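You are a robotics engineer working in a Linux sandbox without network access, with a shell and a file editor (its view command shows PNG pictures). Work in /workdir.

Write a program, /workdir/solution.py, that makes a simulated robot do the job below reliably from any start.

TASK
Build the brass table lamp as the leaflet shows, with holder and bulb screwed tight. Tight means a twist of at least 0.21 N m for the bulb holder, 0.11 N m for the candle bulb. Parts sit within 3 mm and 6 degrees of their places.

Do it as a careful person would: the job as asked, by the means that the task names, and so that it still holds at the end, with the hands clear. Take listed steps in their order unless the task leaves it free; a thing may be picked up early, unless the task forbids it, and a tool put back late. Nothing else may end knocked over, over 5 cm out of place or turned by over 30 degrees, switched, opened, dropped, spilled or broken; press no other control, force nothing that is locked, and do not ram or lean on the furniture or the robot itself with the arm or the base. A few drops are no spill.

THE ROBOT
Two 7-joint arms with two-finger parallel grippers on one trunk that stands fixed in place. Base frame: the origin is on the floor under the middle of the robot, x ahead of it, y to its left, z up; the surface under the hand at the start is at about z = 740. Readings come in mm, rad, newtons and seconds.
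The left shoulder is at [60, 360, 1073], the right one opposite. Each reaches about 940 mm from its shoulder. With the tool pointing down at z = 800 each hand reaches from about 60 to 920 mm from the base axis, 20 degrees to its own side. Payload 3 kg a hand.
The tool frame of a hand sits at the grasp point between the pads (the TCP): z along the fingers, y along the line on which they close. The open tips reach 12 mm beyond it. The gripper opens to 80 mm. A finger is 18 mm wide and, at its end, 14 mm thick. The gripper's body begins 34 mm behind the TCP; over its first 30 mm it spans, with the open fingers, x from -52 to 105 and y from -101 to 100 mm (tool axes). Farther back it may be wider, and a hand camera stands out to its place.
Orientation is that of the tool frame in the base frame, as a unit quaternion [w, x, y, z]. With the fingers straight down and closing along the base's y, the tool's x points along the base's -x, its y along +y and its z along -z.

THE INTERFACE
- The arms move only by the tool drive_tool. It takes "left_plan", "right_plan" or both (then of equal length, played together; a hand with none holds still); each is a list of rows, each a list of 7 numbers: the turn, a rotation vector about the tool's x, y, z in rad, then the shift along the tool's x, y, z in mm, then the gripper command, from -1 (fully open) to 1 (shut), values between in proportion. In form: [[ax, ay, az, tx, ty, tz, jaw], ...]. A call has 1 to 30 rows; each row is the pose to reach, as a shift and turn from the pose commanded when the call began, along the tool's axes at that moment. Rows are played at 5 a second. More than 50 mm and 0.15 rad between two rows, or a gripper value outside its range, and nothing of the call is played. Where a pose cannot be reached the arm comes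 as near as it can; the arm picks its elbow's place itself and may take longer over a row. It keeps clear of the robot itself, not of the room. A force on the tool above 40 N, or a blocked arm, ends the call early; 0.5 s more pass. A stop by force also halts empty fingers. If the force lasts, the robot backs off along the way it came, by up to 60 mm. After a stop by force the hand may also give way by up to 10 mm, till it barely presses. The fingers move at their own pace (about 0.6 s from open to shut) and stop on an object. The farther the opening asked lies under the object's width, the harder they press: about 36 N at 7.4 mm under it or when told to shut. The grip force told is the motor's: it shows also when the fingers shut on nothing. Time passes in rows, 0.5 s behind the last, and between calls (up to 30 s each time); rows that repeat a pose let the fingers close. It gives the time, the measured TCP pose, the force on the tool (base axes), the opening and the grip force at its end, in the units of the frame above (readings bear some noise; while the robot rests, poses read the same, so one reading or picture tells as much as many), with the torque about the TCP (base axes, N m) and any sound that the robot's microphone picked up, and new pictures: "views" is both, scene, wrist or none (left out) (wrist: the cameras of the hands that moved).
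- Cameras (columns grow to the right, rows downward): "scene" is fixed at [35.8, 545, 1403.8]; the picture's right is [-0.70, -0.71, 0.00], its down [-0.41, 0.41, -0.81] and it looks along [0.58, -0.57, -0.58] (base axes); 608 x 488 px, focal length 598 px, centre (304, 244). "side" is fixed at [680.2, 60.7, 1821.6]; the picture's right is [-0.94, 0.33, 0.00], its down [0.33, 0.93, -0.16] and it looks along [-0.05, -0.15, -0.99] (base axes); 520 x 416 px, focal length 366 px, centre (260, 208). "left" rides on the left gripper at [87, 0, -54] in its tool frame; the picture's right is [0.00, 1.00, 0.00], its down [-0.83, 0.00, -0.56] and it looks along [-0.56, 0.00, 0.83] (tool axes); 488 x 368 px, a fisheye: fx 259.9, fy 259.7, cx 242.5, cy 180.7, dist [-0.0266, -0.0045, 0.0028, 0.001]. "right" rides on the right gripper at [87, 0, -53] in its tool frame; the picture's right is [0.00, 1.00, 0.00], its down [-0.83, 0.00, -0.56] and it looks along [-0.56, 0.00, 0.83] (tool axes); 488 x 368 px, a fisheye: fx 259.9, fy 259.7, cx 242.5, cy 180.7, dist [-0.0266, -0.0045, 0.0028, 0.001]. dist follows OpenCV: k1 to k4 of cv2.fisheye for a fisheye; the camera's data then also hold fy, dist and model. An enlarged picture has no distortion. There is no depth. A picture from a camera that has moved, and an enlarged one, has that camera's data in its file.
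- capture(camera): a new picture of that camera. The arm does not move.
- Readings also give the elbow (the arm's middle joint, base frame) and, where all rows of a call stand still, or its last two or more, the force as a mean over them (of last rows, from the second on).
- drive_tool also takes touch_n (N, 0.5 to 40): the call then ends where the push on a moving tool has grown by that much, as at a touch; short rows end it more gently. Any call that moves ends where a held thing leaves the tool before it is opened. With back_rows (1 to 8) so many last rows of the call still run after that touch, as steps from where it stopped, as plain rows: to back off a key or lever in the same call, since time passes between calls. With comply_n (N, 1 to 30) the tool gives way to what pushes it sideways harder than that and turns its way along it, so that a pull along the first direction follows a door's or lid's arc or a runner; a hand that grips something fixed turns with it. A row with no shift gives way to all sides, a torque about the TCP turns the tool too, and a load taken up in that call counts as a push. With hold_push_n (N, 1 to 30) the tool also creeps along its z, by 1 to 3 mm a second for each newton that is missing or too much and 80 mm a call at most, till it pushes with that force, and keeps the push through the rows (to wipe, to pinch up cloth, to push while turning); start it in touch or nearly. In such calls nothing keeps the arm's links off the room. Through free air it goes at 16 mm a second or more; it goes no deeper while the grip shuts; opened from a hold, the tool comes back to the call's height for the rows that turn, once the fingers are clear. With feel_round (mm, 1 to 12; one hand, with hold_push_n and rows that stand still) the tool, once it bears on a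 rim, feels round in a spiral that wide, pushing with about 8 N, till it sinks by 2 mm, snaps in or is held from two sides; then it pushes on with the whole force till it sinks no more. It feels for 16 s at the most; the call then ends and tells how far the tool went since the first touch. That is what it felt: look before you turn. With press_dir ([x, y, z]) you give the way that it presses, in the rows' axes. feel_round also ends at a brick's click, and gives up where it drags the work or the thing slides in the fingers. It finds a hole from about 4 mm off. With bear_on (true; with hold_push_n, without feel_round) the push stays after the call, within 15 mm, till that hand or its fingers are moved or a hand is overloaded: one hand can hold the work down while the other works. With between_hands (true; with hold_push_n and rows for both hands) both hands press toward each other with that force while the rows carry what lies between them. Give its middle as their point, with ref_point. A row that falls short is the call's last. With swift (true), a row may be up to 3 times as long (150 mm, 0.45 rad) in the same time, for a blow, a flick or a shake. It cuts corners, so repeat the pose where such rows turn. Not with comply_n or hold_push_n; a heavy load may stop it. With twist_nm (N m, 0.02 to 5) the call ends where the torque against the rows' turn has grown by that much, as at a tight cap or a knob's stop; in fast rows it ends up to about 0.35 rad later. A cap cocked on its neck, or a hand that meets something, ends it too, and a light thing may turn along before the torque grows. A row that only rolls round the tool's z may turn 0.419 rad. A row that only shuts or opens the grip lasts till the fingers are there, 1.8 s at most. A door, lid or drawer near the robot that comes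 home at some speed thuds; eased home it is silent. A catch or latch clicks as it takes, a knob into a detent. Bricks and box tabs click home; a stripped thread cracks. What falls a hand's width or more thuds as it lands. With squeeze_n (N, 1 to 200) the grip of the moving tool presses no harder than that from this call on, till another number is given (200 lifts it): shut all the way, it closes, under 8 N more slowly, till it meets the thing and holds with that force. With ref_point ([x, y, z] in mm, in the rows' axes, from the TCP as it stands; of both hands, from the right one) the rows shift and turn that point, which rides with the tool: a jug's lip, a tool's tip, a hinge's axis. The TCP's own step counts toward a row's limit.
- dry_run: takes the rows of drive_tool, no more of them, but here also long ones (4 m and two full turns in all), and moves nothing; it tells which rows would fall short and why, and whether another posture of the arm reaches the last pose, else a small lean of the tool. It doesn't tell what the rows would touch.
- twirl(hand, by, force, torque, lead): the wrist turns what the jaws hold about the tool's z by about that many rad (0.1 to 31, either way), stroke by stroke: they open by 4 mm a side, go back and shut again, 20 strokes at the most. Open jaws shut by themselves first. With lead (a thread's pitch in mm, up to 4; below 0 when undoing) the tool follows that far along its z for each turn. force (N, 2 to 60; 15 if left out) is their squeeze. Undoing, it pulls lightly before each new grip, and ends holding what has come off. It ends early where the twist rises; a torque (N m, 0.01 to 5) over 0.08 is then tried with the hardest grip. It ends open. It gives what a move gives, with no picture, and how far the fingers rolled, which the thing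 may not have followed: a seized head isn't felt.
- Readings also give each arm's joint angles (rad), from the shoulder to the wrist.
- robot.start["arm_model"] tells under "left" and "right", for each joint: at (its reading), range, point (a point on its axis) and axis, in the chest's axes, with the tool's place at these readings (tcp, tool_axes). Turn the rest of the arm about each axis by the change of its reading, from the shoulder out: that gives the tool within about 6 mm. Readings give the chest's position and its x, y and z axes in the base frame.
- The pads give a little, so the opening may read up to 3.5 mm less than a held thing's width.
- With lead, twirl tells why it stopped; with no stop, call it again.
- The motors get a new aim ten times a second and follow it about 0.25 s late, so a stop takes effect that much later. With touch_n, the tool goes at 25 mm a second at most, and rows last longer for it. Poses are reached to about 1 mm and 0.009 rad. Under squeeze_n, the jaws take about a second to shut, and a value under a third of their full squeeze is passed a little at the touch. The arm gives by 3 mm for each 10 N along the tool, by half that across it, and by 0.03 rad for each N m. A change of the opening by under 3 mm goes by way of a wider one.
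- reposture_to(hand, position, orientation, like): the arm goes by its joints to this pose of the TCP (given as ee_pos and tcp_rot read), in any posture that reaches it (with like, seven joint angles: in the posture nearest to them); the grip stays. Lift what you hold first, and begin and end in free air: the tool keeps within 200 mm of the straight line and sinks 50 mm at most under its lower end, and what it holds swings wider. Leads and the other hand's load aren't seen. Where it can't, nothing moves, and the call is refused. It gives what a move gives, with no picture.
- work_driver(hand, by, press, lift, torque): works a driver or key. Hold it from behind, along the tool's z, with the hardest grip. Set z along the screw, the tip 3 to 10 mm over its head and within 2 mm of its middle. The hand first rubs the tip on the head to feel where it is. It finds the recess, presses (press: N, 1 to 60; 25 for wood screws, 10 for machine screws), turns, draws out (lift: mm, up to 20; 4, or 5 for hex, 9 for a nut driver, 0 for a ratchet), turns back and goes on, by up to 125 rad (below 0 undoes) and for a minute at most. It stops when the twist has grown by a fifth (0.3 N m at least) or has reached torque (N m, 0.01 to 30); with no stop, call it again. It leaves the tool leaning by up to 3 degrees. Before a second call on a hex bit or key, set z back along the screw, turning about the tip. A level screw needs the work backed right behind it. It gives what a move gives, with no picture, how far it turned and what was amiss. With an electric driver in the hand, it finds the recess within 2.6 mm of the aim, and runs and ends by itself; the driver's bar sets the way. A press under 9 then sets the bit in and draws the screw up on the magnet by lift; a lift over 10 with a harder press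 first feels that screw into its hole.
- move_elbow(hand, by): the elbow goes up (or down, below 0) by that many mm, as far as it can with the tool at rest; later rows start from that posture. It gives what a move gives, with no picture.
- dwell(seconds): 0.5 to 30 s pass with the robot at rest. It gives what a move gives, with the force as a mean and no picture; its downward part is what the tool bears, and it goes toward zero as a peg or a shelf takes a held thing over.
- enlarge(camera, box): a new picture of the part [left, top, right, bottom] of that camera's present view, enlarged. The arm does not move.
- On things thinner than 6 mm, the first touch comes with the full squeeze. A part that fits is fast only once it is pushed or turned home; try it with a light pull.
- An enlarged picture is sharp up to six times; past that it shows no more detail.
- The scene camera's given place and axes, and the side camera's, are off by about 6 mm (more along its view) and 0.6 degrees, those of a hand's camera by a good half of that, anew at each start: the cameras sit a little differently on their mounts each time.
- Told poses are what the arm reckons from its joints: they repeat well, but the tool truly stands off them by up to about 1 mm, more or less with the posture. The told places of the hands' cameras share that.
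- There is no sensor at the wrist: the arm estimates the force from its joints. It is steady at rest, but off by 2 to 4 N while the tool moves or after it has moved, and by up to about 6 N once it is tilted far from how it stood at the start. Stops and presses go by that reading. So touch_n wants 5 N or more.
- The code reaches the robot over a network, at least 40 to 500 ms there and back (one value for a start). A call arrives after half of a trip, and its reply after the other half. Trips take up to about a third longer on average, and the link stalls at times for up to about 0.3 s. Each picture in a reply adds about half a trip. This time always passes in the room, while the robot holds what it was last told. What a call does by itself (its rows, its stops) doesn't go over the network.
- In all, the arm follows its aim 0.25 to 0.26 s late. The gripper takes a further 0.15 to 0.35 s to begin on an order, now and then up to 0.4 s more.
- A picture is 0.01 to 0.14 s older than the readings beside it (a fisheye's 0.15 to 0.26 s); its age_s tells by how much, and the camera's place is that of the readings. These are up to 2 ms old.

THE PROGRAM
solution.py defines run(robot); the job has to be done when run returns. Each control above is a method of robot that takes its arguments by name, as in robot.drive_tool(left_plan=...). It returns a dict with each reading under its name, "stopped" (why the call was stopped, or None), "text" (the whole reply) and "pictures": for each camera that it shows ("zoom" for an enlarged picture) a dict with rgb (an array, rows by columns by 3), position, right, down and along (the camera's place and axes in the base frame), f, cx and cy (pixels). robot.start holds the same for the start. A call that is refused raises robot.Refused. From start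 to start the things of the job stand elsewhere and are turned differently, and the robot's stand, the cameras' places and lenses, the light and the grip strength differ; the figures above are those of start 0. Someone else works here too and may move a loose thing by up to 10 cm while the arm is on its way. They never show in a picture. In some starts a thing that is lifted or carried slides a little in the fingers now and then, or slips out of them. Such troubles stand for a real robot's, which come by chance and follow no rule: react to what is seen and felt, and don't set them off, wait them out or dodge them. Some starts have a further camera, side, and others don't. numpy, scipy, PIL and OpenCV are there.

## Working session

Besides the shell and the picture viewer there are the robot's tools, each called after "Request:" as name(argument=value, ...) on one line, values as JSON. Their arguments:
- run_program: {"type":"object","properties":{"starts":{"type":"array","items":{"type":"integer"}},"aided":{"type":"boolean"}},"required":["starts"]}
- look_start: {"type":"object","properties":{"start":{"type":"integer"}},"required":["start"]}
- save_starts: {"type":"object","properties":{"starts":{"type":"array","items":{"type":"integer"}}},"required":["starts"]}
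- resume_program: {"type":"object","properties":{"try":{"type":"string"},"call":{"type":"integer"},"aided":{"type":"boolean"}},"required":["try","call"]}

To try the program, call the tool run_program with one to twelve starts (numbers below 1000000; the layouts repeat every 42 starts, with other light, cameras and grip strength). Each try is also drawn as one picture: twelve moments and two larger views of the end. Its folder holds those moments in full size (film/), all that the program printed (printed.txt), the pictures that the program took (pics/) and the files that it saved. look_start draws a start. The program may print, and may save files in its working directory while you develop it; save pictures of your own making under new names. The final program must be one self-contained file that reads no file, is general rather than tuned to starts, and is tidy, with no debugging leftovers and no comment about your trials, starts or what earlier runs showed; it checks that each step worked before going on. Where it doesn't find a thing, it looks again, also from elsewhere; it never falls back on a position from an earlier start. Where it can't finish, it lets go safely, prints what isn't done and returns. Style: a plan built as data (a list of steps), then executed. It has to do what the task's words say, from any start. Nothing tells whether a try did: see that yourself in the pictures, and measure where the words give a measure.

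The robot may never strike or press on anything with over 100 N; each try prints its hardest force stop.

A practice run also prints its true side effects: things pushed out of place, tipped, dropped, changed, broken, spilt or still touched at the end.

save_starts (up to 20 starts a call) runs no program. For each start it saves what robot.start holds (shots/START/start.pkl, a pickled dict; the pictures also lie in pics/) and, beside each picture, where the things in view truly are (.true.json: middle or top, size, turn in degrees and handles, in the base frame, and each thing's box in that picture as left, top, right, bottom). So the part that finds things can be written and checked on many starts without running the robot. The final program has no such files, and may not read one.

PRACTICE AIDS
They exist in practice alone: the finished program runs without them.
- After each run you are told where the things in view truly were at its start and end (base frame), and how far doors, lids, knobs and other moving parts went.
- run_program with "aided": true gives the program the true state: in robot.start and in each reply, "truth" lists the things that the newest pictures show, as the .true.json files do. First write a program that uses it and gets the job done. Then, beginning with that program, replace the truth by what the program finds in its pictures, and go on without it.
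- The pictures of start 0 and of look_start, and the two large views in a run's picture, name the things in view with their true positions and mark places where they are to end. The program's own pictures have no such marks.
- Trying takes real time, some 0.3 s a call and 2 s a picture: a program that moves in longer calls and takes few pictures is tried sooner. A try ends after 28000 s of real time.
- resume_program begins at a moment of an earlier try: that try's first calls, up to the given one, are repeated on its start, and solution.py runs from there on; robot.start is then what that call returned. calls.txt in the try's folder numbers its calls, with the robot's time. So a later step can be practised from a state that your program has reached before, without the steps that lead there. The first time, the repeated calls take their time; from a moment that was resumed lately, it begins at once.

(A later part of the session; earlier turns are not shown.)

```bash
cd /workdir; grep -v 'fit_pose\|sightings' runs/042_start414/log.txt | awk '$1>=95 && $1<=215' | cut -c1-200 | head -70; echo ======; grep -v 'fit_pose\|sightings' runs/042_start400/log.txt | awk '$1>=640' | cut -c1-220 | head -70
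```

```text
 106  234.8    identify 12.9s score 0.63 bulb holder at [786.7 -15.7 759.9] tilt 0.0 | err [-0.3 -0.7 -0.1] true tilt 0
 106  234.8 recheck  
 106  234.8 grasp bulb holder 
 108  262.0 unwind
 109  263.9    unwound right [ 379.9 -440.2 1100.1] [-13. -41.  -1. 152.  -1.  69. -14.]
 110  263.9    pick 6.2s left [786.4 -14.8 772.7] yaw -70 lean 20 held [ 3.4  0.  12.4] [-19.6   0. ] open 44 gaps [ 7.  14.1 17.1]
 114  271.6 sink  
 115  273.6    sunk [786.1 -13.2 772.7] True short 0.0 F [-1.5 -1.2  0.9]
 117  276.7    drive_tool {'squeeze_n': 35.0} [786.1, -13.3, 772.7] F [-1.3, -1.7, 0.6] gap 29.3 
 118  278.3 put_down left
 120  280.9 measure_grip left
 121  280.9    fit_held 0.3s score 0.64 bulb holder at [710.3  -9.9 784.6] tilt 0.8 | err [ 0.3  1.1 -0.4] true tilt 1
 124  283.2    search_held 7.8s score 0.44 bulb holder at [710.3 -10.7 784.1] tilt 1.0 | err [  0.3   0.3 -50.9] true tilt 1
 124  283.2    held [ 3.   0.1 12.4] axis deg [-20.6  -0.1] gap 29.3 j [ 11.  48.  21.  88.   3.  34. -59.]
 125  293.0 sink  
 126  294.6    sunk [710.8  -7.5 772.7] True short 1.5 F [-1.1 -1.   3.1]
 126  294.6 let_go left
 128  297.6 confirm collar 
 140  311.4    identify 5.0s score 0.78 collar at [793.7  29.1 750.4] tilt 0.0 | err [-0.3  0.1 -0.6] true tilt 0
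 140  311.4 recheck  
 140  311.4 grasp collar 
 140  311.4    pick none 9.3s
 140  311.4    pick none 10.4s
 140  311.4    pick none 10.4s
 140  311.4    pick none 9.6s
 140  311.4 make_room collar
 140  311.4 confirm chimney 
 141  346.3 unwind
 142  347.9    unwound left [ 379.8  439.4 1100. ] [-13. -41.  -1. 152.  -1.  69. -13.]
 154  361.4    identify 6.1s score 0.63 chimney at [848.9 -90.8 763.9] tilt 89.9 | err [ 0.9  0.2 -0.1] true tilt 90
 154  361.4 recheck  
 154  361.4    match_outline 0.2s score 0.10 leaflet at [973.  -63.8 872.5] tilt 0.0 | err [ 4.   0.2 -0.5] true tilt 0
 154  361.4 grasp chimney 
 155  361.4    pick 7.7s right [ 842.5 -134.   772.2] yaw 87 lean 22 held [-41.4   0.   16.3] [56.4  0. ] open 64 gaps [3.8 6.6 7. ]
 159  382.6 sink  
 160  384.6    sunk [ 842.5 -133.9  772.1] True short -0.1 F [-1.5 -2.2  1. ]
 162  387.6    drive_tool {'squeeze_n': 20.0} [842.4, -133.9, 772.0] F [-1.7, -2.0, 0.7] gap 49.4 
 163  389.2 put_down right
 167  401.1 measure_grip right
 168  401.1    fit_held 0.2s score 0.44 chimney at [ 408.1 -189.9  819.9] tilt 1.5 | err [-1.9 -0.9 -1.1] true tilt 180
 171  403.3    search_held 3.6s score 0.37 chimney at [ 394.7 -188.9  812.7] tilt 14.5 | err [-15.3   0.1 -58.3] true tilt 180
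 171  403.3    held [-46.5  -0.   31.8] axis deg [52.2 -0.2] gap 49.3 j [ -7.  41.  26. 103.  10. 116.  23.]
 172  408.9 sink  
 173  410.5    sunk [ 419.8 -190.2  850. ] True short -0.0 F [ 0.3  0.6 -3.4]
 173  410.5 let_go right
 175  413.5 confirm collar 
 176  417.0 unwind
 177  418.1    unwound right [ 379.8 -439.9 1100. ] [-13. -41.  -1. 152.  -1.  69. -13.]
 189  432.3    identify 4.2s score 0.77 collar at [793.5  29.1 750.4] tilt 0.0 | err [-0.5  0.1 -0.6] true tilt 0
 189  432.3 recheck  
 189  432.3 grasp collar 
 190  432.3    pick 8.0s left [792.   29.3 755.3] yaw -10 lean 10 held [-0.7  0.   5.1] [-9.9  0. ] open 62 gaps [ 1.8  7.3 20. ]
 195  454.8 sink  
 196  456.8    sunk [791.6  29.8 755.7] True short 0.4 F [-1.2 -1.7 -0.5]
 198  460.1    drive_tool {'squeeze_n': 60.0} [792.1, 29.0, 754.6] F [-1.2, -1.9, -0.6] gap 44.0 
 200  461.7 measure_foot left 
 205  470.8 measure_grip left
 206  470.8    fit_held 0.3s score 0.72 collar at [512.9 -34.2 932.9] tilt 0.1 | err [-0.1  0.8 -0.1] true tilt 0
 209  473.1    search_held 5.9s collar none
 209  473.1    held [-0.7  0.2  5. ] axis deg [-9.9  0.1] gap 44.0 j [-11.  17.  53. 120. -11.  42. -33.]
 212  483.9 sink  
 213  487.1    sunk [512.4 -32.9 869.5] True short -0.4 F [-0.4 -1.7 -0.8]
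 213  487.1 let_go left
 215  490.2 inspect Slide the collar onto the rod
======
 640 1308.3 recheck  
 640 1308.3 confirm chimney 
 652 1325.0    identify 7.6s score 0.60 chimney at [814.3 -21.6 764.4] tilt 89.9 | err [ 1.3  0.4 -0.6] true tilt 90
 652 1325.0 recheck  
 652 1325.0    match_outline 0.2s score 0.22 foot at [660.6  57.  820.5] tilt 0.0 | err [ 0.6  0.  -0.5] true tilt 0
 652 1325.0 grasp chimney 
 653 1325.0    pick 1.6s right [807.  -66.  769.5] yaw 81 lean 30 held [-36.4   0.   27. ] [49.6  0. ] open 64 gaps [ 6.3  7.  14.4]
 657 1341.9 sink  
 658 1343.9    sunk [807.4 -65.2 769.3] True short -0.2 F [-0.7  1.6  1.4]
 660 1347.1    drive_tool {'squeeze_n': 20.0} [806.9, -64.7, 769.6] F [-0.1, 1.3, 0.8] gap 49.0 
 662 1350.3    SAB chimney slid 8.4 swung -17.6
 663 1350.3 measure_foot right 
 668 1362.3 measure_grip right
 669 1362.3    fit_held 0.2s score 0.26 chimney at [ 669.9   51.1 1065.5] tilt 4.4 | err [12.9 -8.9  0.5] true tilt 162
 672 1364.4    search_held 4.4s chimney none
 672 1364.4    held [-24.2  -1.2  35.8] axis deg [35.6  1.6] gap 49.0 j [ 19.  35.  38.  70. -63.  88. -81.]
 676 1375.0 sink  
 677 1378.0    drive_tool {'touch_n': 6} [657.7, 59.0, 1043.3] F [0.2, 0.3, -1.7] gap 48.6 stopped in row 12 (right hand): the force on the tool changed by as much as was asked; the commanded pose now lies on the row's l
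 678 1379.3    drive_tool {'touch_n': 6} [657.3, 60.0, 1039.5] F [-3.3, 2.1, -1.0] gap 48.6 stopped in row 3 (right hand): the force on the tool changed by as much as was asked; the commanded pose now lies on the row's l
 679 1382.5    sunk [658.7  58.7 989.3] True short 1.2 F [-4.2  2.   3.9]
 679 1382.5 let_go right
 680 1384.6    drive_tool {} [657.4, 58.8, 989.4] F [0.0, 0.4, -0.1] gap 63.7 heard: thud, thud
 681 1386.6 inspect Stand the chimney in the cup
 683 1389.9    drive_tool {} [683.0, 19.1, 1037.4] F [-0.8, 1.2, 0.5] gap 63.7 heard: thud
 687 1394.4    fit_mounted 1.1s score 0.08 chimney at [658.6  47.6 964.3] tilt 5.2 | err [-343.4  790.6  939.3] true tilt 90
 697 1411.0    fit_mounted 2.9s score 0.06 chimney at [662.3  51.4 957.5] tilt 4.8 | err [-339.7  794.4  932.5] true tilt 90
 697 1411.0 PRINT Stand the chimney in the cup: the chimney is not in its place.
 697 1411.0 back_off
 699 1423.9 unwind
 700 1430.1    unwound right [ 380.1 -440.3 1100. ] [-13. -41.  -1. 152.  -1.  69. -14.]
 700 1430.1 inspect Stand the chimney in the cup
 706 1438.6    fit_mounted 1.0s score 0.10 chimney at [661.2  56.4 950.2] tilt 1.2 | err [-340.8  799.4  925.2] true tilt 90
 715 1453.0    fit_mounted 2.7s score 0.08 chimney at [660.5  54.8 958.3] tilt 2.1 | err [-341.5  797.8  933.3] true tilt 90
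 715 1453.0 survey
 724 1472.9 unwind
 725 1473.9    unwound left [ 380.3  440.  1100.1] [-13. -41.  -1. 152.  -1.  69. -13.]
 733 1484.7 recheck  
 733 1484.7 PRINT Stand the chimney in the cup: the chimney is not to be seen.
 733 1484.7 back_off
 734 1491.5 unwind
 735 1492.4    unwound right [ 380.  -439.6 1100.3] [-13. -41.  -1. 152.  -1.  69. -14.]
 735 1492.4 inspect Stand the chimney in the cup
 741 1501.0    fit_mounted 1.0s score 0.10 chimney at [666.6  57.7 963. ] tilt 1.3 | err [-335.4  800.7  938. ] true tilt 90
 750 1516.7    fit_mounted 2.6s score 0.08 chimney at [663.2  55.  952.7] tilt 1.3 | err [-338.8  798.   927.7] true tilt 90
 750 1516.7 survey
 759 1535.7 unwind
 760 1536.6    unwound left [ 379.8  439.7 1099.9] [-12. -41.  -2. 152.  -1.  69. -13.]
 768 1547.8 recheck  
 768 1547.8 PRINT Stand the chimney in the cup: the chimney is not to be seen.
 768 1547.8 back_off
 769 1555.7 unwind
 770 1556.6    unwound right [ 380.3 -440.1 1099.7] [-13. -41.  -1. 152.  -1.  69. -14.]
 770 1556.6 inspect Stand the chimney in the cup
 776 1565.3    fit_mounted 1.0s score 0.12 chimney at [664.9  58.9 964.8] tilt 2.6 | err [-337.1  801.9  939.8] true tilt 90
 785 1579.7    fit_mounted 2.6s score 0.07 chimney at [662.3  55.9 950.1] tilt 1.8 | err [-339.7  798.9  925.1] true tilt 90
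 785 1579.7 survey
 794 1599.1 unwind
 795 1600.0    unwound left [ 379.9  440.4 1100. ] [-13. -41.  -1. 152.  -1.  70. -14.]
 803 1610.8 recheck  
 803 1610.8 PRINT Stand the chimney in the cup: the chimney is not to be seen.
 803 1610.8 back_off
 804 1617.5 unwind
 805 1618.4    unwound right [ 379.9 -440.3 1099.5] [-14. -41.  -0. 152.  -0.  69. -14.]
 805 1618.4 inspect Stand the chimney in the cup
 811 1627.2    fit_mounted 1.0s score 0.09 chimney at [666.8  59.5 964. ] tilt 2.2 | err [-335.2  802.5  939. ] true tilt 90
 820 1642.0    fit_mounted 2.6s score 0.08 chimney at [659.7  54.7 958.8] tilt 3.1 | err [-342.3  797.7  933.8] true tilt 90
 820 1642.0 survey
 829 1661.0 unwind
 830 1661.8    unwound left [ 380.3  439.4 1099.8] [-13. -41.  -1. 152.  -0.  69. -14.]
 838 1672.7 recheck  
```

```bash
cd /workdir; cat dev/src/30_find.py; cat dev/sab3.py
```

```text
# --------------------------------------------------------------------------- finding things

def level_grid(xs, ys, z):
    return np.stack(np.meshgrid(xs, ys, [z], indexing="ij"), -1)[:, :, 0]


def table_grey(views):
    """The colour of the bare table: that of the paler half of the worktop's middle."""
    points = level_grid(np.arange(250, 800, 10.0), np.arange(-500, 500, 10.0), TABLE).reshape(-1, 3)
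    pixels = [view.project(points) for view in views]
    colours = np.vstack([view.sample(at[None], 1)[0][view.sees(points, at)]
                         for view, at in zip(views, pixels)])
    saturation = np.ptp(colours, axis=1) / (colours.max(1) + 1)
    return np.median(colours[saturation < np.median(saturation) + 0.03], axis=0)


def worktop_grid(z):
    return level_grid(*(np.arange(low, high, 4.0) for low, high in zip(*WORKTOP)), z)


def table_bounds(views):
    """The table's corners of least and of greatest x and y, from the edges that run along it."""
    grid = worktop_grid(TABLE)
    xs, ys = grid[:, 0, 0], grid[0, :, 1]
    steps, sight = 0.0, 1.0
    for view in views:
        seen = cv2.erode(view.shows("grey", grid)[1], np.ones((5, 5))) > 0.99
        tone = np.log(view.sample(view.project(grid), 1) + 4)
        steps += seen * np.linalg.norm([cv2.Sobel(tone, -1, 0, 1), cv2.Sobel(tone, -1, 1, 0)], axis=-1)
        sight += seen
    ahead, across = steps / sight
    near = xs[(xs < 360) & (np.median(ahead[:, np.abs(ys) < 450], axis=1) > 0.5)]
    sides = ys[(np.abs(ys) > 500) & (np.median(across[(xs > 400) & (xs < 900)], axis=0) > 0.8)]
    return (np.array([near.max(initial=xs[0]), sides[sides < 0].max(initial=ys[0])]),
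            np.array([xs[-1], sides[sides > 0].min(initial=ys[-1])]))


def within(bounds, points, margin):
    return ((points[..., :2] > bounds[0] + margin) & (points[..., :2] < bounds[1] - margin)).all(-1)


def colour_spots(views, thing, allowed, count):
    """Allowed places where a patch of the thing's colour and rough size shows."""
    size = thing.shape.radius / 4.0
    grid = worktop_grid(TABLE + min(thing.shape.middle[2], 35))
    evidence, sight = np.sum([view.shows(thing.colour, grid) for view in views], axis=0)
    share = (evidence + sight) / (2 * sight + 0.5)
    patch = cv2.GaussianBlur(share, (0, 0), 0.4 * size) - cv2.GaussianBlur(share, (0, 0), 1.2 * size)
    patch *= allowed(grid)
    spots = []
    while len(spots) < count and patch.max() > 0.05:
        spots.append(grid[np.unravel_index(patch.argmax(), patch.shape)])
        patch[np.linalg.norm(grid - spots[-1], axis=-1) < thing.shape.radius + 10] = 0
    return spots


def match_outline(views, thing, poses, span):
    """Slide each pose by up to `span` mm to where the thing's outline holds its colour best.

    The fits come best first; a score of 1 means that colour throughout and none of it around.
    """
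    shape = thing.shape
    step = float(np.clip(shape.radius / 14, 1.4, 6))
    slide, half = int(span / step), int((1.3 * shape.radius + 0.7 * shape.height) / step) + 4
    centre = np.mean([pose.outward(shape.middle) for pose in poses], axis=0)
    ticks = np.arange(-slide - half, slide + half + 1) * step
    grid = level_grid(centre[0] + ticks, centre[1] + ticks, centre[2])
    layers = [(view.camera.p, *view.shows(thing.colour, grid)) for view in views]
    fits = []
    for pose in poses:
        corners = pose.outward(shape.corners)
        scores, weight = np.zeros((2 * slide + 1,) * 2), 0.1
        for eye, evidence, sight in layers:
            cast = eye + (corners - eye) * (centre[2] - eye[2]) / np.minimum(corners[:, 2:] - eye[2], -20)
            outline = cv2.convexHull(((cast - centre)[:, 1::-1] / step + half).astype(np.float32))
            inside = np.zeros((2 * half + 1,) * 2, np.float32)
            cv2.fillConvexPoly(inside, np.round(outline * 16).astype(np.int32), 1, shift=4)
            around = cv2.dilate(inside, cv2.getStructuringElement(cv2.MORPH_ELLIPSE, (7, 7))) - inside
            kernel = inside / (inside.sum() + 1) - around / (around.sum() + 1)
            seen = (np.abs(kernel) * sight[slide:len(ticks) - slide, slide:len(ticks) - slide]).sum()
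            if seen > 0.4:
                scores += cv2.matchTemplate(evidence, kernel, cv2.TM_CCORR)
                weight += seen
        best = np.unravel_index(scores.argmax(), scores.shape)
        fits.append(Fit(pose.shifted(np.r_[(np.array(best) - slide) * step, 0]), scores.max() / weight))
    return sorted(fits, key=lambda fit: -fit.score)


def sightings(views, thing, allowed):
    """Likely poses of a thing anywhere on the worktop, best first."""
    fits = []
    for spot in colour_spots(views, thing, allowed, 6):
        fit = match_outline(views, thing, thing.shape.stances(spot)[::2], 15 + 0.6 * thing.shape.radius)[0]
        again = thing.shape.stances(fit.pose.outward(thing.shape.middle))
        fits.append(match_outline(views, thing, again, 6 + 0.15 * thing.shape.radius)[0])
    return sorted(fits, key=lambda fit: -fit.score)


def fit_sheet(views, shape, sighted):
    """The best fit of a flat thing to its edges, from starts all round some sighted poses."""
    shifts = 0.25 * shape.radius * np.array(list(product((0, -1, 1), (0, -1, 1), [0])))
    starts = sighted + [start for pose in sighted for shift in shifts
                        for start in shape.stances(pose.outward(shape.middle) + shift)[5:10:2]]
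    best = Fit(sighted[0], 0)
    for start in starts:
        if best.score < 0.6:
            best = best_of([best, fit_pose(views, shape, start, COARSE, standing(TABLE))])
    return best


def supported(shape):
    """Conditions for a part whose lowest point is about at the height of table and boards."""
    def slack(pose):
        lowest = pose.p[2] - shape.depth(pose.axis)
        return np.array([[0, 0, 0.1, 0, 0, 0]]), np.array([0.1 * (TABLE + BOARD / 2 - lowest)])
    return slack


def polish(views, shape, pose, slack, screens=()):
    """The best fit near a pose. Jolts shake it loose from edges that merely run near the right ones."""
    best = fit_pose(views, shape, pose, FINE, slack, screens)
    sight = pose.p - views[0].camera.p
    size = np.clip(shape.radius / 20, 0.7, 2)
    for jolt in np.random.default_rng(0).normal(size=(12, 7)):
        R = turn(0.04 * jolt[:3]) @ best.pose.R
        middle = best.pose.outward(shape.middle) + size * jolt[3:6] + 0.02 * jolt[6] * sight
        fit = fit_pose(views, shape, Pose(middle - R @ shape.middle, R), FINE, slack, screens)
        best = best_of([best, fit])
    return best


def identify(views, thing, place, screens=()):
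    """The pose of a part that close views show near a place, however it stands or lies."""
    shape, slack = thing.shape, supported(thing.shape)

    def judged(fit):
        return Fit(fit.pose, np.sqrt(fit.score * max(match_outline(views, thing, [fit.pose], 0)[0].score, 0)))

    leaning = [shape.resting(tilted(14, yaw), place, TABLE) for yaw in range(0, 360, 60)]
    ranked = match_outline(views, thing, shape.stances(place) + leaning, 25)
    poses = [fit.pose for fit in ranked
             if fit.score > ranked[0].score - 0.25 or abs(fit.pose.axis[2]) > 0.999]
    fits = [judged(fit_pose(views, shape, pose.shifted(floor * Z), ROUGH + FINE[3:6], slack, screens))
            for pose in poses for floor in (-BOARD / 2, BOARD / 2)]
    pose = best_of(fits).pose
    fit = judged(best_of(polish(views, shape, end, slack, screens) for end in (pose, shape.flipped(pose))))
    axis = -fit.pose.axis if shape.reversible and fit.pose.axis[2] < -0.5 else fit.pose.axis
    axis = Z if angle(axis, Z) < 3 else axis
    return Fit(Pose.along(fit.pose.outward(shape.middle) - axis * shape.middle[2], axis), fit.score)


def keeping(known):
    """Conditions for a part that has the height and the axis of a known pose."""
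    def slack(pose):
        rows = np.diag([0, 0, 2, 300, 300, 300])
        return rows, rows @ np.r_[0, 0, known.p[2] - pose.p[2], np.cross(pose.axis, known.axis)]
    return slack


def between_pads(shape, known, tool, firmness):
    """Conditions for a held part: the pads keep it centred and square, but it may slide and swing."""
    weights = np.array([0.3, 0.3, 0.3, 15, 15, 15]) * [1, firmness, 1, firmness, 1, firmness]
    rows = np.diag(weights) @ np.kron(np.eye(2), tool.R.T)

    def slack(pose):
        shift = known.outward(shape.middle) - pose.outward(shape.middle)
        return rows, rows @ np.r_[shift, np.cross(pose.axis, known.axis)]
    return slack


def slips(known, tool, slides, swings):
    """The poses that a held part comes to by sliding down and by swinging (degrees) round the pads."""
    pads = tool.outward(6 * Z)
    return [Pose(pads, turn(tool.R[:, 1] * np.radians(swung))) * known.shifted(-pads - slid * Z)
            for swung in swings for slid in slides]


def fit_held(views, shape, expected, tool):
    """The pose of a part between the pads, which may have moved a little from where it is expected."""
    return best_of(fit_pose(views, shape, pose, ROUGH + FINE, between_pads(shape, expected, tool, 1))
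                   for pose in slips(expected, tool, (0, 5), (0, -8, 8)))


def search_held(views, shape, expected, tool, rival):
    """The pose of a part that has moved far between the pads, or None unless it beats a rival pose."""
    def fit(start, reaches):
        return fit_pose(views, shape, start, reaches, between_pads(shape, start, tool, 10))

    fits = [fit(start, ROUGH) for start in slips(expected, tool, range(-10, 26, 5), range(-72, 73, 8))]
    best = best_of(fit(rough.pose, FINE) for rough in sorted(fits, key=lambda rough: -rough.score)[:12])
    return best if best.score > max(fit(rival, ROUGH + FINE).score + 0.08, 0.2) else None


def fit_mounted(views, shape, seat, screens):
    """The pose of a part that should sit at a place on the lamp, but may have stuck higher up."""
    fit = fit_pose(views, shape, seat, ROUGH + FINE, free, screens)
    if fit.score > RECOGNISED + 0.1:
        return fit
    lifts = np.arange(0, max(TABLE + ROD_TOP - seat.p[2], 0) + 20, 6)
    return best_of([fit] + [fit_pose(views, shape, seat.shifted(lift * Z), (6,) + ROUGH + FINE, free, screens)
                            for lift in lifts])

# ================= harness: search forced on; on some starts the believed grip is falsified
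HELD_FAST = 1.0
_rng = np.random.default_rng(1)
_take = Workshop.take
def take(self, part, goals):
    hand = _take(self, part, goals)
    if hand and _D['sab']:
        slid = _rng.uniform(3, 14); swung = _rng.uniform(-28, 28)
        hand.move(hand.pose.shifted(20 * Z), 10)
        tool = hand.pose
        false = slips(tool * hand.grip.held, tool, [-slid], [-swung])[0]
        hand.grip = replace(hand.grip, held=tool.inverse() * false)
        _log('   SAB', part.name, 'slid %.1f swung %.1f' % (slid, swung))
    return hand
Workshop.take = take
_run0 = _run
def _run(robot):
    global _rng
    seed = int(abs(robot.start['left_ee_pos'][0]) * 10)
    _rng = np.random.default_rng(seed); _D['sab'] = seed % 2 == 0
    _print('sabotaged' if _D['sab'] else 'plain')
    _run0(robot)
```

```bash
cd /workdir/dev; cat cs.py; cat debug.py; cat t67.py; echo; cat src/00_head.py
```

```text
# load the cases of a debug run
from dv import *
ALL={t.name:t for t in (FOOT,LEAFLET,PARTS_BOARD,PEG_BOARD)+PARTS}
@functools.cache
def picmap(d):
    ns=[int(l.split()[0]) for l in open(d+'/calls.txt') if l.split()[-1] in('capture','enlarge')]
    fs=sorted((f for f in glob.glob(d+'/pics/*.png') if '/000_' not in f),key=lambda f:int(os.path.basename(f).split('_')[0]))
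    assert len(ns)==len(fs),(len(ns),len(fs)); return dict(zip(ns,fs))
def unpack(x,d):
    k,v=x
    if k=='View':
        f=[picmap(d)[v['n']]]
        pic=dict(v['pic'],rgb=cv2.imread(f[0])[:,:,::-1].copy())
        w=View(pic,Camera(Pose(*v['mount']),v['grey']),Pose(*v['tool']),v['gap']); w.hand=v['hand']; w.n=v['n']; w.file=f[0]; return w
    if k=='Pose': return Pose(*v)
    if k=='Fit': return Fit(Pose(*v[:2]),v[2])
    if k=='Thing': return ALL[v]
    if k=='Shape': return ALL[v].shape
    if k=='List': return [unpack(y,d) for y in v]
    return v
def cases(run,st,kind=None,thing=None,ctx=None):
    d='/workdir/runs/%03d_start%d'%(run,st)
    for c in pickle.load(open(d+'/cases.pkl','rb')):
        if kind and c['kind']!=kind or thing and c['thing']!=thing or ctx and ctx not in c['ctx']: continue
        c['a']=unpack(c['args'],d); c['r']=unpack(c['result'],d); c['st']=st; yield c
def show(items,cols=4,size=300,name='m.png'):
    """items: (view, shape, pose, text)"""
    ims=[]
    for v,sh,p,t in items:
        im=draw(v,[(sh,p)] if p is not None else []); im=cv2.resize(im,(size,size*im.shape[0]//im.shape[1]),interpolation=cv2.INTER_AREA)
        im=cv2.copyMakeBorder(im,0,size-im.shape[0],0,0,cv2.BORDER_CONSTANT); cv2.putText(im,str(t),(3,14),0,.45,(0,255,255),1); ims.append(im)
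    while len(ims)%cols: ims.append(np.zeros_like(ims[0]))
    cv2.imwrite('/workdir/dev/'+name,np.vstack([np.hstack(ims[i:i+cols]) for i in range(0,len(ims),cols)]))
R19=(0,2,3,4,5,9,16,18,22,25,32,36)


# ================= development logging (not part of the final program)
import pickle, time, traceback, functools
np.set_printoptions(precision=1, suppress=True, linewidth=200)
_D = dict(n=0, t=0, truth={}, cases=[], depth=0, log=None, ctx=[])
_NAMES = {'foot': 'lamp foot', 'collar': 'lamp collar', 'column': 'fluted column', 'bead': 'china bead', 'sleeve': 'wooden sleeve', 'cup': 'brass cup', 'bulb': 'candle bulb', 'chimney': 'glass chimney', 'shade': 'pleated shade'}
_ALL = (FOOT, LEAFLET, PARTS_BOARD, PEG_BOARD) + PARTS
def _log(*a):
    if _D['log'] is None: _D['log'] = open('log.txt', 'w')
    _D['log'].write('%4d %6.1f ' % (_D['n'], _D['t']) + ' '.join(str(x) for x in a) + '\n'); _D['log'].flush()
_print = print
def print(*a):
    _log('PRINT', *a)
    if 'is tight' not in str(a) and 'off its place' not in str(a): _print(*a)
def _tr(thing): return _D['truth'].get(_NAMES.get(thing.name, thing.name))
def _cmp(thing, pose):
    t = _tr(thing); m = pose.outward(thing.shape.middle)
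    s = '%s at %s tilt %.1f' % (thing.name, m, angle(pose.axis, Z))
    return s + (' | err %s true tilt %s' % (m - t['centre'], t['tilt']) if t else '')
_call = Link.call
def call(self, control, **a):
    r = _call(self, control, **a)
    _D['n'] += 1; _D['t'] = r.get('time_s', _D['t'])
    for t in r.get('truth', []) or []: _D['truth'][t['name']] = t
    extra = ' | '.join(l for l in r['text'].split('\n') if l and not l.startswith(('left_', 'right_', 'chest', 'time_s', 'stops so far')) and 'joints allow' not in l)
    if control in ('drive_tool', 'twirl', 'reposture_to') and (extra or control == 'twirl' or 'hold_push_n' in a or 'squeeze_n' in a):
        h = a.get('hand') or ('left' if 'left_plan' in a else 'right')
        _log('  ', control, {k: v for k, v in a.items() if not k.endswith('plan') and k not in ('views', 'like', 'orientation', 'position')}, r[h + '_ee_pos'], 'F', r[h + '_ft_force'], 'gap', r[h + '_finger_gap'], extra[:260])
    if control == 'dry_run' and 'every row' not in extra: _log('   dry', extra[:120])
    return r
Link.call = call
_view = Hand.view
def view(self, picture):
    v = _view(self, picture)
    v.meta = dict(n=_D['n'], hand=self.name, pic={k: x for k, x in picture.items() if k != 'rgb'}, tool=(v.tool.p, v.tool.R), gap=v.gap, zoom='dist' not in picture)
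    return v
Hand.view = view
def _pack(x):
    if isinstance(x, View): return ('View', dict(x.meta, mount=(x.source.mount.p, x.source.mount.R), grey=x.source.grey))
    if isinstance(x, Pose): return ('Pose', (x.p, x.R))
    if isinstance(x, Fit): return ('Fit', (x.pose.p, x.pose.R, x.score))
    if isinstance(x, Thing): return ('Thing', x.name)
    if isinstance(x, (Solid, Sheet)): return ('Shape', next(t.name for t in _ALL if t.shape is x))
    if isinstance(x, (list, tuple)): return ('List', [_pack(y) for y in x])
    return ('Raw', None if callable(x) else x)
def _spy(name):
    f = globals()[name]
    def g(*a):
        _D['depth'] += 1; t0 = time.process_time()
        try: r = f(*a)
        finally: _D['depth'] -= 1
        if _D['depth'] == 0:
            th = a[1] if isinstance(a[1], Thing) else next(t for t in _ALL if t.shape is a[1])
            _D['cases'].append(dict(kind=name, ctx=list(_D['ctx']), n=_D['n'], thing=th.name, args=_pack(a), result=_pack(r), truth=_tr(th)))
            best = r if isinstance(r, Fit) else (r[0] if r else None)
            if name != 'match_outline' or best.score < 0.3:
                _log('  ', name, '%.1fs' % (time.process_time() - t0), *(['score %.2f' % best.score, _cmp(th, best.pose)] if best else [th.name, 'none']))
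        return r
    globals()[name] = g
for _n in ('identify', 'fit_pose', 'sightings', 'match_outline', 'fit_held') + tuple(n for n in ('fit_mounted', 'search_held') if n in globals()): _spy(_n)
def _trace(cls, name, after=None):
    f = getattr(cls, name)
    def g(self, *a, **k):
        _log(name, *[getattr(x, 'name', getattr(x, 'title', '')) for x in a]); _D['ctx'].append(name)
        try: r = f(self, *a, **k)
        finally: _D['ctx'].pop()
        if after: after(self, r, *a)
        return r
    setattr(cls, name, g)
def _held(self, r, hand):
    _log('   held', hand.grip.held.outward(hand.grip.part.shape.middle), 'axis deg', np.degrees(hand.grip.held.axis[:2]), 'gap', hand.gap, 'j', np.degrees(hand.reading('joint angles')).round())
for _n in ('do', 'survey', 'calibrate', 'confirm', 'grasp', 'make_room', 'put_down', 'measure_foot', 'inspect', 'back_off', 'let_go', 'recheck'): _trace(Workshop, _n)
_trace(Workshop, 'measure_grip', _held)
_trace(Hand, 'unwind', lambda s, r: _log('   unwound', s.name, s.pose.p, np.degrees(s.reading('joint angles')).round()))
_trace(Hand, 'sink', lambda s, r, g, l: _log('   sunk', s.pose.p, r, 'short %.1f' % (s.pose.p[2] - g.p[2]), 'F', s.reading('ft_force')))
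_nudge = Hand.nudge
def nudge(self, d):
    r = _nudge(self, d); y = ''
    if self.grip and _D['truth']:
        self.link.call('capture', camera='scene'); y = 'part %s foot %s holder %s tool %.1f' % (_tr(self.grip.part)['yaw'], _tr(FOOT)['yaw'], _tr(HOLDER)['yaw'], self.yaw(self.pose))
    _log('   nudge', r, self.gap, y); return r
Hand.nudge = nudge
_choose = choose_pick
def choose_pick(hands, part, pose, goal, obstacles, *rest):
    t0 = time.process_time(); r = _choose(hands, part, pose, goal, obstacles, *rest)
    if r:
        h, g, tool = r
        _log('   pick %.1fs' % (time.process_time() - t0), h.name, tool.p, 'yaw %.0f lean %.0f' % (h.yaw(tool), angle(tool.axis, -Z)), 'held', g.held.outward(part.shape.middle), np.degrees(g.held.axis[:2]), 'open', g.opening, 'gaps', np.sort(obstacles.gaps(h, tool, g.opening))[:3])
    else: _log('   pick none %.1fs' % (time.process_time() - t0))
    return r
_run = run
def run(robot):
    for t in robot.start.get('truth', []) or []: _D['truth'][t['name']] = t
    try: _run(robot)
    except Exception:
        _log(traceback.format_exc()); _print('CRASH', traceback.format_exc()[-150:])
    finally:
        _log('end cpu %.0f' % time.process_time()); pickle.dump(_D['cases'], open('cases.pkl', 'wb'))
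from cs import *
import t60
from t60 import lv
D='/workdir/runs/037_start373/pics/'
zs=sorted(os.path.basename(f)[:-4] for f in glob.glob(D+'*_zoom.png'))
told=t60.told=told_mount(37,'left')
views=[lv(z,80) for z in zs[5:10]]
known=Pose.along([720,-41,TABLE],Z); fits=[]
for v in views:
    f=fit_pose([v],FOOT.shape,known,COARSE+(1.5,1),standing(TABLE,0.1)); fits.append(fit_pose([v],FOOT.shape,f.pose,FINE[2:],free))
m=pickle.load(open('m373.pkl','rb'))[1]
open('res373.py','w').write('''
# ================= resume harness for 373
def _run(robot):
    st = robot.start = dict(robot.start)
    st['pictures'] = {h: robot.capture(camera=h)['pictures'][h] for h in ('left', 'right')}
    st.setdefault('arm_model', {h: dict(point=[p]) for h, p in {'left': [60.0, 360.0, 0.0], 'right': [60.0, -360.0, 0.0]}.items()})
    w = Workshop(robot); left, right = w.hands
    right.camera.mount = Pose(np.array(%r), np.array(%r))
    w.poses[FOOT] = Pose.along([720.5, -40, TABLE], Z)
    w.poses[LEAFLET] = Pose(np.array([1007 - 96.5, -87, TABLE]), np.eye(3))
    w.poses[PARTS_BOARD] = Pose(np.array([711., -310, TABLE]), np.eye(3))
    w.poses[PEG_BOARD] = Pose(np.array([650., 150, TABLE]), np.eye(3))
    w.poses[SHADE] = SHADE.shape.resting(Z, [797, -405, 0], TABLE + 8)
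    for s in PLAN[1:8]:
        w.poses[s.part] = w.seat(s); w.accept(s)
    right.jaw = 1.0
    right.grip = Grip(CHIMNEY, Pose.along(101 * Z, -Z), 50, 64, 0)
    w.bounds = (np.array([280, -660]), np.array([1100, 660]))
    try:
        w.put_on(PLAN[8])
    except Trouble as t:
        print('first', t)
        if not w.do(PLAN[8]): return w.give_up()
    w.clear_away(); print('chimney on')
'''%(m[0].tolist(),m[1].tolist()))

"""Build the brass table lamp: stack the parts on the foot's rod, screw holder and bulb tight,
and put chimney and shade on.

The hand cameras find every thing by its colour and by fitting its known shape to the pictures'
edges. Grips and paths are chosen against a model of what stands on the worktop. PLAN, at the end
of the file, lists the steps.

Lengths are in mm and, unless said otherwise, in the robot's base frame.
"""
import heapq
from collections import namedtuple
from contextlib import suppress
from dataclasses import dataclass, replace
from functools import cached_property, lru_cache
from itertools import product

import cv2
import numpy as np
from scipy.optimize import least_squares
from scipy.spatial import ConvexHull, cKDTree
from scipy.spatial.transform import Rotation

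X, Y, Z = np.eye(3)

# The worktop
TABLE = 740.0
BOARD = 10.0
WORKTOP = ((230, -800), (1100, 800))    # the bounds within which the table's edges are looked for

# The arm, and the gripper as boxes (x, x, y, y, z, z) in the tool's frame
UPPER_ARM, FOREARM, WRIST_OFFSET, HAND_LENGTH = 326.6, 392.8, 88.0, 207.0
PALM = (-28, 28, -102, 102, -105, -34)
GRIPPER = [(-32, 32, -102, 102, -105, -34), (-52, -28, -20, 20, -80, -44),
           (68, 106, -15, 15, -88, -46), (25, 75, -8, 8, -100, -65)]
REST_POSTURE = (-13, -41, 0, 152, 0, 69, -13)       # joint angles in degrees, with the elbow up
STAND_OFF = 28.0        # how far from a part the fingers pause to take aim

# Pictures
FAINT_EDGE = 8.0
RECOGNISED = 0.36                                   # least score of a thing where it should be
IDENTIFIED = 0.42                                   # and of a loose part, wherever it is
HELD_FAST = 0.45                                    # and of a held part that surely has not slipped
COARSE = (20, 15, 12, 9, 6, 4, 3, 2, 2)             # reaches of the search for edges, step by step
WIDE = (8, 6, 4, 3, 2, 1.5, 1)
ROUGH = (4, 3, 2, 1.5, 1)
FINE = (2, 1.5, 1, 0.7, 0.5, 0.4, 0.3, 0.3)
SURVEY = ((470, 380, 20), (470, 130, 20), (640, 130, 10), (640, 380, 10))   # camera x, y and tool pitch
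ATTEMPTS = (0, 0, 1, -1, 0.5, -0.5, 1, -1)          # how far aside each attempt at a step looks from

# Mean and spread of log(red / green), log(blue / green) and log(green), against the table's grey
COLOURS = {
    "grey": ((0.00, 0.00, -0.08), (0.020, 0.020, 0.20)),
    "wood": ((0.25, -0.32, 0.00), (0.040, 0.050, 0.18)),
    "brass": ((0.25, -0.85, 0.05), (0.060, 0.200, 0.45)),
    "green": ((-0.45, -0.32, -0.45), (0.180, 0.100, 0.30)),
    "white": ((0.035, -0.05, 0.42), (0.025, 0.030, 0.18)),
    "brown": ((0.27, -0.20, -0.75), (0.070, 0.090, 0.35)),
    "black": ((0.06, -0.06, -1.25), (0.070, 0.090, 0.40)),
    "glass": ((0.06, -0.13, -0.08), (0.035, 0.040, 0.20)),
    "purple": ((0.48, 0.45, -1.00), (0.120, 0.160, 0.25)),
}
```

```bash
cd /workdir/dev; cat src/20_view.py
```

```text
# --------------------------------------------------------------------------- pictures

@dataclass
class Camera:
    mount: Pose                 # its place in the tool's frame
    grey: np.ndarray = None     # the colour in which it shows the table


class View:
    """One picture of a hand camera, with the tool's pose when it was taken."""

    def __init__(self, picture, source, tool, gap):
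        self.rgb = picture["rgb"]
        self.source, self.tool, self.gap = source, tool, gap
        self.focal = np.array([picture["f"], picture.get("fy", picture["f"])])
        self.centre = np.array([picture["cx"], picture["cy"]])
        self.dist = picture.get("dist")
        self.levels = [self.rgb.astype(np.float32)]

    @property
    def camera(self):
        return self.tool * self.source.mount

    def project(self, points):
        q = self.camera.inward(points)
        if self.dist is None:
            return q[..., :2] / np.maximum(q[..., 2:], 1) * self.focal + self.centre
        r = np.maximum(np.linalg.norm(q[..., :2], axis=-1, keepdims=True), 1e-9)
        theta = np.arctan2(r, q[..., 2:])
        bent = theta * (1 + sum(k * theta ** (2 * i + 2) for i, k in enumerate(self.dist)))
        return q[..., :2] / r * bent * self.focal + self.centre

    def rays(self, pixels):
        """Directions, in the base frame, in which these pixels look."""
        q = (pixels - self.centre) / self.focal
        if self.dist is None:
            return unit(np.concatenate([q, np.ones_like(q[..., :1])], -1)) @ self.camera.R.T
        theta = bent = np.maximum(np.linalg.norm(q, axis=-1, keepdims=True), 1e-9)
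        for _ in range(4):
            theta = bent / (1 + sum(k * theta ** (2 * i + 2) for i, k in enumerate(self.dist)))
        return np.concatenate([q / bent * np.sin(theta), np.cos(theta)], -1) @ self.camera.R.T

    def scale(self, point):
        """Pixels per millimetre at a point."""
        offset = point - self.camera.p
        across = unit(np.cross(offset, self.camera.R[:, 1]))
        return float(np.linalg.norm(self.project(point + across) - self.project(point)))

    @cached_property
    def depth(self):
        """For each pixel, how far away the hand itself is (infinite where it does not show)."""
        rows, columns = np.indices(self.rgb.shape[:2])
        pixels = np.stack([columns, rows], -1)[::2, ::2] + 1.0
        rays = self.rays(pixels) @ self.tool.R + 1e-9
        depth = np.full(rays.shape[:2], np.inf, np.float32)
        for box in finger_boxes(self.gap) + [PALM]:
            low, high = ((np.array(box[end::2]) - self.source.mount.p) / rays for end in (0, 1))
            enter, leave = np.minimum(low, high).max(-1), np.maximum(low, high).min(-1)
            depth = np.where((enter < leave) & (enter > 0), np.minimum(depth, enter), depth)
        if self.dist is not None:
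            depth[np.linalg.norm(pixels - self.centre, axis=-1) > 255] = 0
        return cv2.erode(depth[rows // 2, columns // 2], np.ones((5, 5)))

    def sees(self, points, pixels):
        """Whether points fall inside the picture, clear of the hand."""
        height, width = self.rgb.shape[:2]
        inside = ((pixels > 2) & (pixels < [width - 3, height - 3])).all(-1)
        u, v = np.clip(pixels, 0, [width - 1, height - 1]).astype(int).T
        return inside & (self.depth[v, u] > np.linalg.norm(points - self.camera.p, axis=-1) + 8)

    def sample(self, pixels, step):
        """Colours at these places, from a copy of the picture that suits steps of this length."""
        level = int(np.clip(np.round(np.log2(max(step, 1))), 0, 4))
        while len(self.levels) <= level:
            self.levels.append(cv2.pyrDown(self.levels[-1]))
        at = ((pixels - 0.5) / 2 ** level).astype(np.float32)
        return cv2.remap(self.levels[level], at, None, cv2.INTER_LINEAR, borderMode=cv2.BORDER_REPLICATE)

    @cached_property
    def colours(self):
        """For each colour, how likely each pixel is to show it."""
        smooth = cv2.GaussianBlur(self.levels[0], (0, 0), 1.5 if self.dist is None else 0.8)
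        red, green, blue = np.moveaxis(np.log((smooth + 4) / (self.source.grey + 4)), -1, 0)
        tint = np.stack([red - green, blue - green, green], -1)
        odds = {name: (1 + (((tint - mean) / spread) ** 2).sum(-1) / 5) ** -4 / np.prod(spread)
                for name, (mean, spread) in COLOURS.items()}
        total = sum(odds.values())
        odds["black"] += 0.7 * odds["brown"]        # glossy black mirrors the wood under it
        return {name: (odd / total).astype(np.float32) for name, odd in odds.items()}

    def shows(self, colour, points):
        """Per point: evidence for the colour (-1 to 1), and whether the point is in sight (0 to 1)."""
        at = (self.project(points) - 0.5).astype(np.float32)
        clear = np.isinf(self.depth).astype(np.float32)
        return [cv2.remap(layer, at, None, cv2.INTER_LINEAR)
                for layer in (clear * (2 * self.colours[colour] - 1), clear)]


@dataclass
class Match:
    """Model edge points against the edges of one picture."""
    points: np.ndarray      # base frame
    pulls: np.ndarray       # base-frame directions, square to the edge and to the line of sight
    misses: np.ndarray      # mm from each point to its edge, along its pull
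    weights: np.ndarray     # 0 to 1: how clear that edge is


def match_edges(view, shape, pose, reach, screens=()):
    """Look for an edge within about `reach` mm of each edge point of a shape at a pose."""
    eye = view.camera.p
    points, tangents = shape.edges(pose.inward(eye))
    points, tangents = pose.outward(points), tangents @ pose.R.T
    seen = view.sees(points, view.project(points))
    for solid, place in screens:
        seen &= ~solid.hides(place.inward(points), place.inward(eye))
    if seen.sum() < 5:
        return Match(np.zeros((0, 3)), np.zeros((0, 3)), np.zeros(0), np.zeros(0))
    points, tangents = points[seen], tangents[seen]
    pixels = view.project(points)
    pulls = unit(np.cross(tangents, points - eye))
    along = unit(view.project(points + 0.1 * tangents) - pixels)
    across = along[:, ::-1] * [1, -1]
    gain = ((view.project(points + 0.1 * pulls) - pixels) * across).sum(1) * 10
    step = max(reach * np.median(np.abs(gain)) / 3, 0.7)
    steps = np.arange(-9, 10) * step
    line = pixels[:, None] + steps[None, :, None] * across[:, None]
    strips = np.stack([view.sample(line + k * max(step, 1.5) * along[:, None], step) for k in (-1, 0, 1)])
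    light = np.sqrt((strips.mean((0, 2, 3)) + 20) / 120)[:, None]
    normal = np.linalg.norm(strips[:, :, 2:].mean(0) - strips[:, :, :-2].mean(0), axis=-1)
    skew = np.linalg.norm(strips[2] - strips[0], axis=-1)[:, 1:-1]
    edge = np.maximum(normal - 0.6 * skew, 0) / light
    edge = np.maximum(edge - np.percentile(edge, 35, axis=1, keepdims=True), 0)
    steps = steps[1:-1]
    near = edge * np.exp(-0.5 * (steps / (3 * step)) ** 2)
    index = np.arange(len(steps))
    peak = near.argmax(1)
    bump = edge ** 2 * np.exp(-0.5 * ((index - peak[:, None]) / 1.5) ** 2) + 1e-9
    misses = (bump * steps).sum(1) / bump.sum(1) / gain
    strength = near.max(1) ** 2
    return Match(points, pulls, misses, strength / (strength + FAINT_EDGE ** 2))


@dataclass
class Fit:
    pose: Pose
    score: float            # the share of the shape's edges that the pictures bear out


def best_of(fits):
    return max(fits, key=lambda fit: fit.score)


def fit_pose(views, shape, pose, reaches, slack, screens=()):
    """Move a shape onto its edges in the pictures, in steps that reach less and less far.

    `slack` is a function of the pose. It gives rows and values of further linear conditions on
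    the step (shift of the middle in mm, turn about it in rad). Since the arm's readings are a
    little off, each view may see the shape shifted somewhat.
    """
    shifts = np.zeros((len(views), 3))
    size = 6 + shifts.size
    damping = np.r_[[0.05] * 3, [0.05 * shape.radius] * 3, [1.5] * shifts.size]
    for reach in reaches:
        middle = pose.outward(shape.middle)
        rows, values = slack(pose)
        rows = [np.diag(damping), np.pad(rows, ((0, 0), (0, shifts.size)))]
        values = [-damping * np.r_[np.zeros(6), shifts.ravel()], values]
        hits = []
        for i, view in enumerate(views):
            match = match_edges(view, shape, pose.shifted(shifts[i]), reach, screens)
            block = np.zeros((len(match.points), size))
            block[:, :3] = block[:, 6 + 3 * i:9 + 3 * i] = match.pulls
            block[:, 3:6] = np.cross(match.points - middle, match.pulls)
            weight = np.sqrt(match.weights / (1 + (match.misses / (0.6 * reach)) ** 2))
            rows.append(block * weight[:, None])
            values.append(match.misses * weight)
            hits.extend(match.weights * np.exp(-(match.misses / reach) ** 2))
        step = np.linalg.lstsq(np.vstack(rows), np.concatenate(values), rcond=None)[0]
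        R = turn(step[3:6]) @ pose.R
        pose = Pose(middle + step[:3] - R @ shape.middle, R)
        shifts += step[6:].reshape(-1, 3)
    return Fit(pose, sum(hits) / (len(hits) + 5))


def free(_pose):
    """No further conditions."""
    return np.zeros((0, 6)), np.zeros(0)


def standing(height, firmness=30.0):
    """Conditions for a thing that stands level with its origin at a height."""
    def slack(pose):
        rows = np.diag([0, 0, firmness, 3000, 3000, 0])
        return rows, rows @ np.r_[0, 0, height - pose.p[2], np.cross(pose.axis, Z)]
    return slack


def fit_mount(views, poses):
    """The camera's true place on the hand, from where each view sees the same upright thing."""
    told = views[0].source.mount
    seen = [view.camera.inverse() * pose for view, pose in zip(views, poses)]

    def mount(x):
        return Pose(told.p + x[:3], turn(x[3:6]) @ told.R)

    def misfit(x):
        placed = [view.tool * mount(x) * pose for view, pose in zip(views, seen)]
        return np.concatenate([0.13 * x[:3], 65 * x[3:6]]
                              + [np.r_[pose.p - [*x[6:], TABLE], 130 * pose.axis[:2]] for pose in placed])

    return mount(least_squares(misfit, np.r_[np.zeros(6), poses[0].p[:2]], loss="soft_l1").x)
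```

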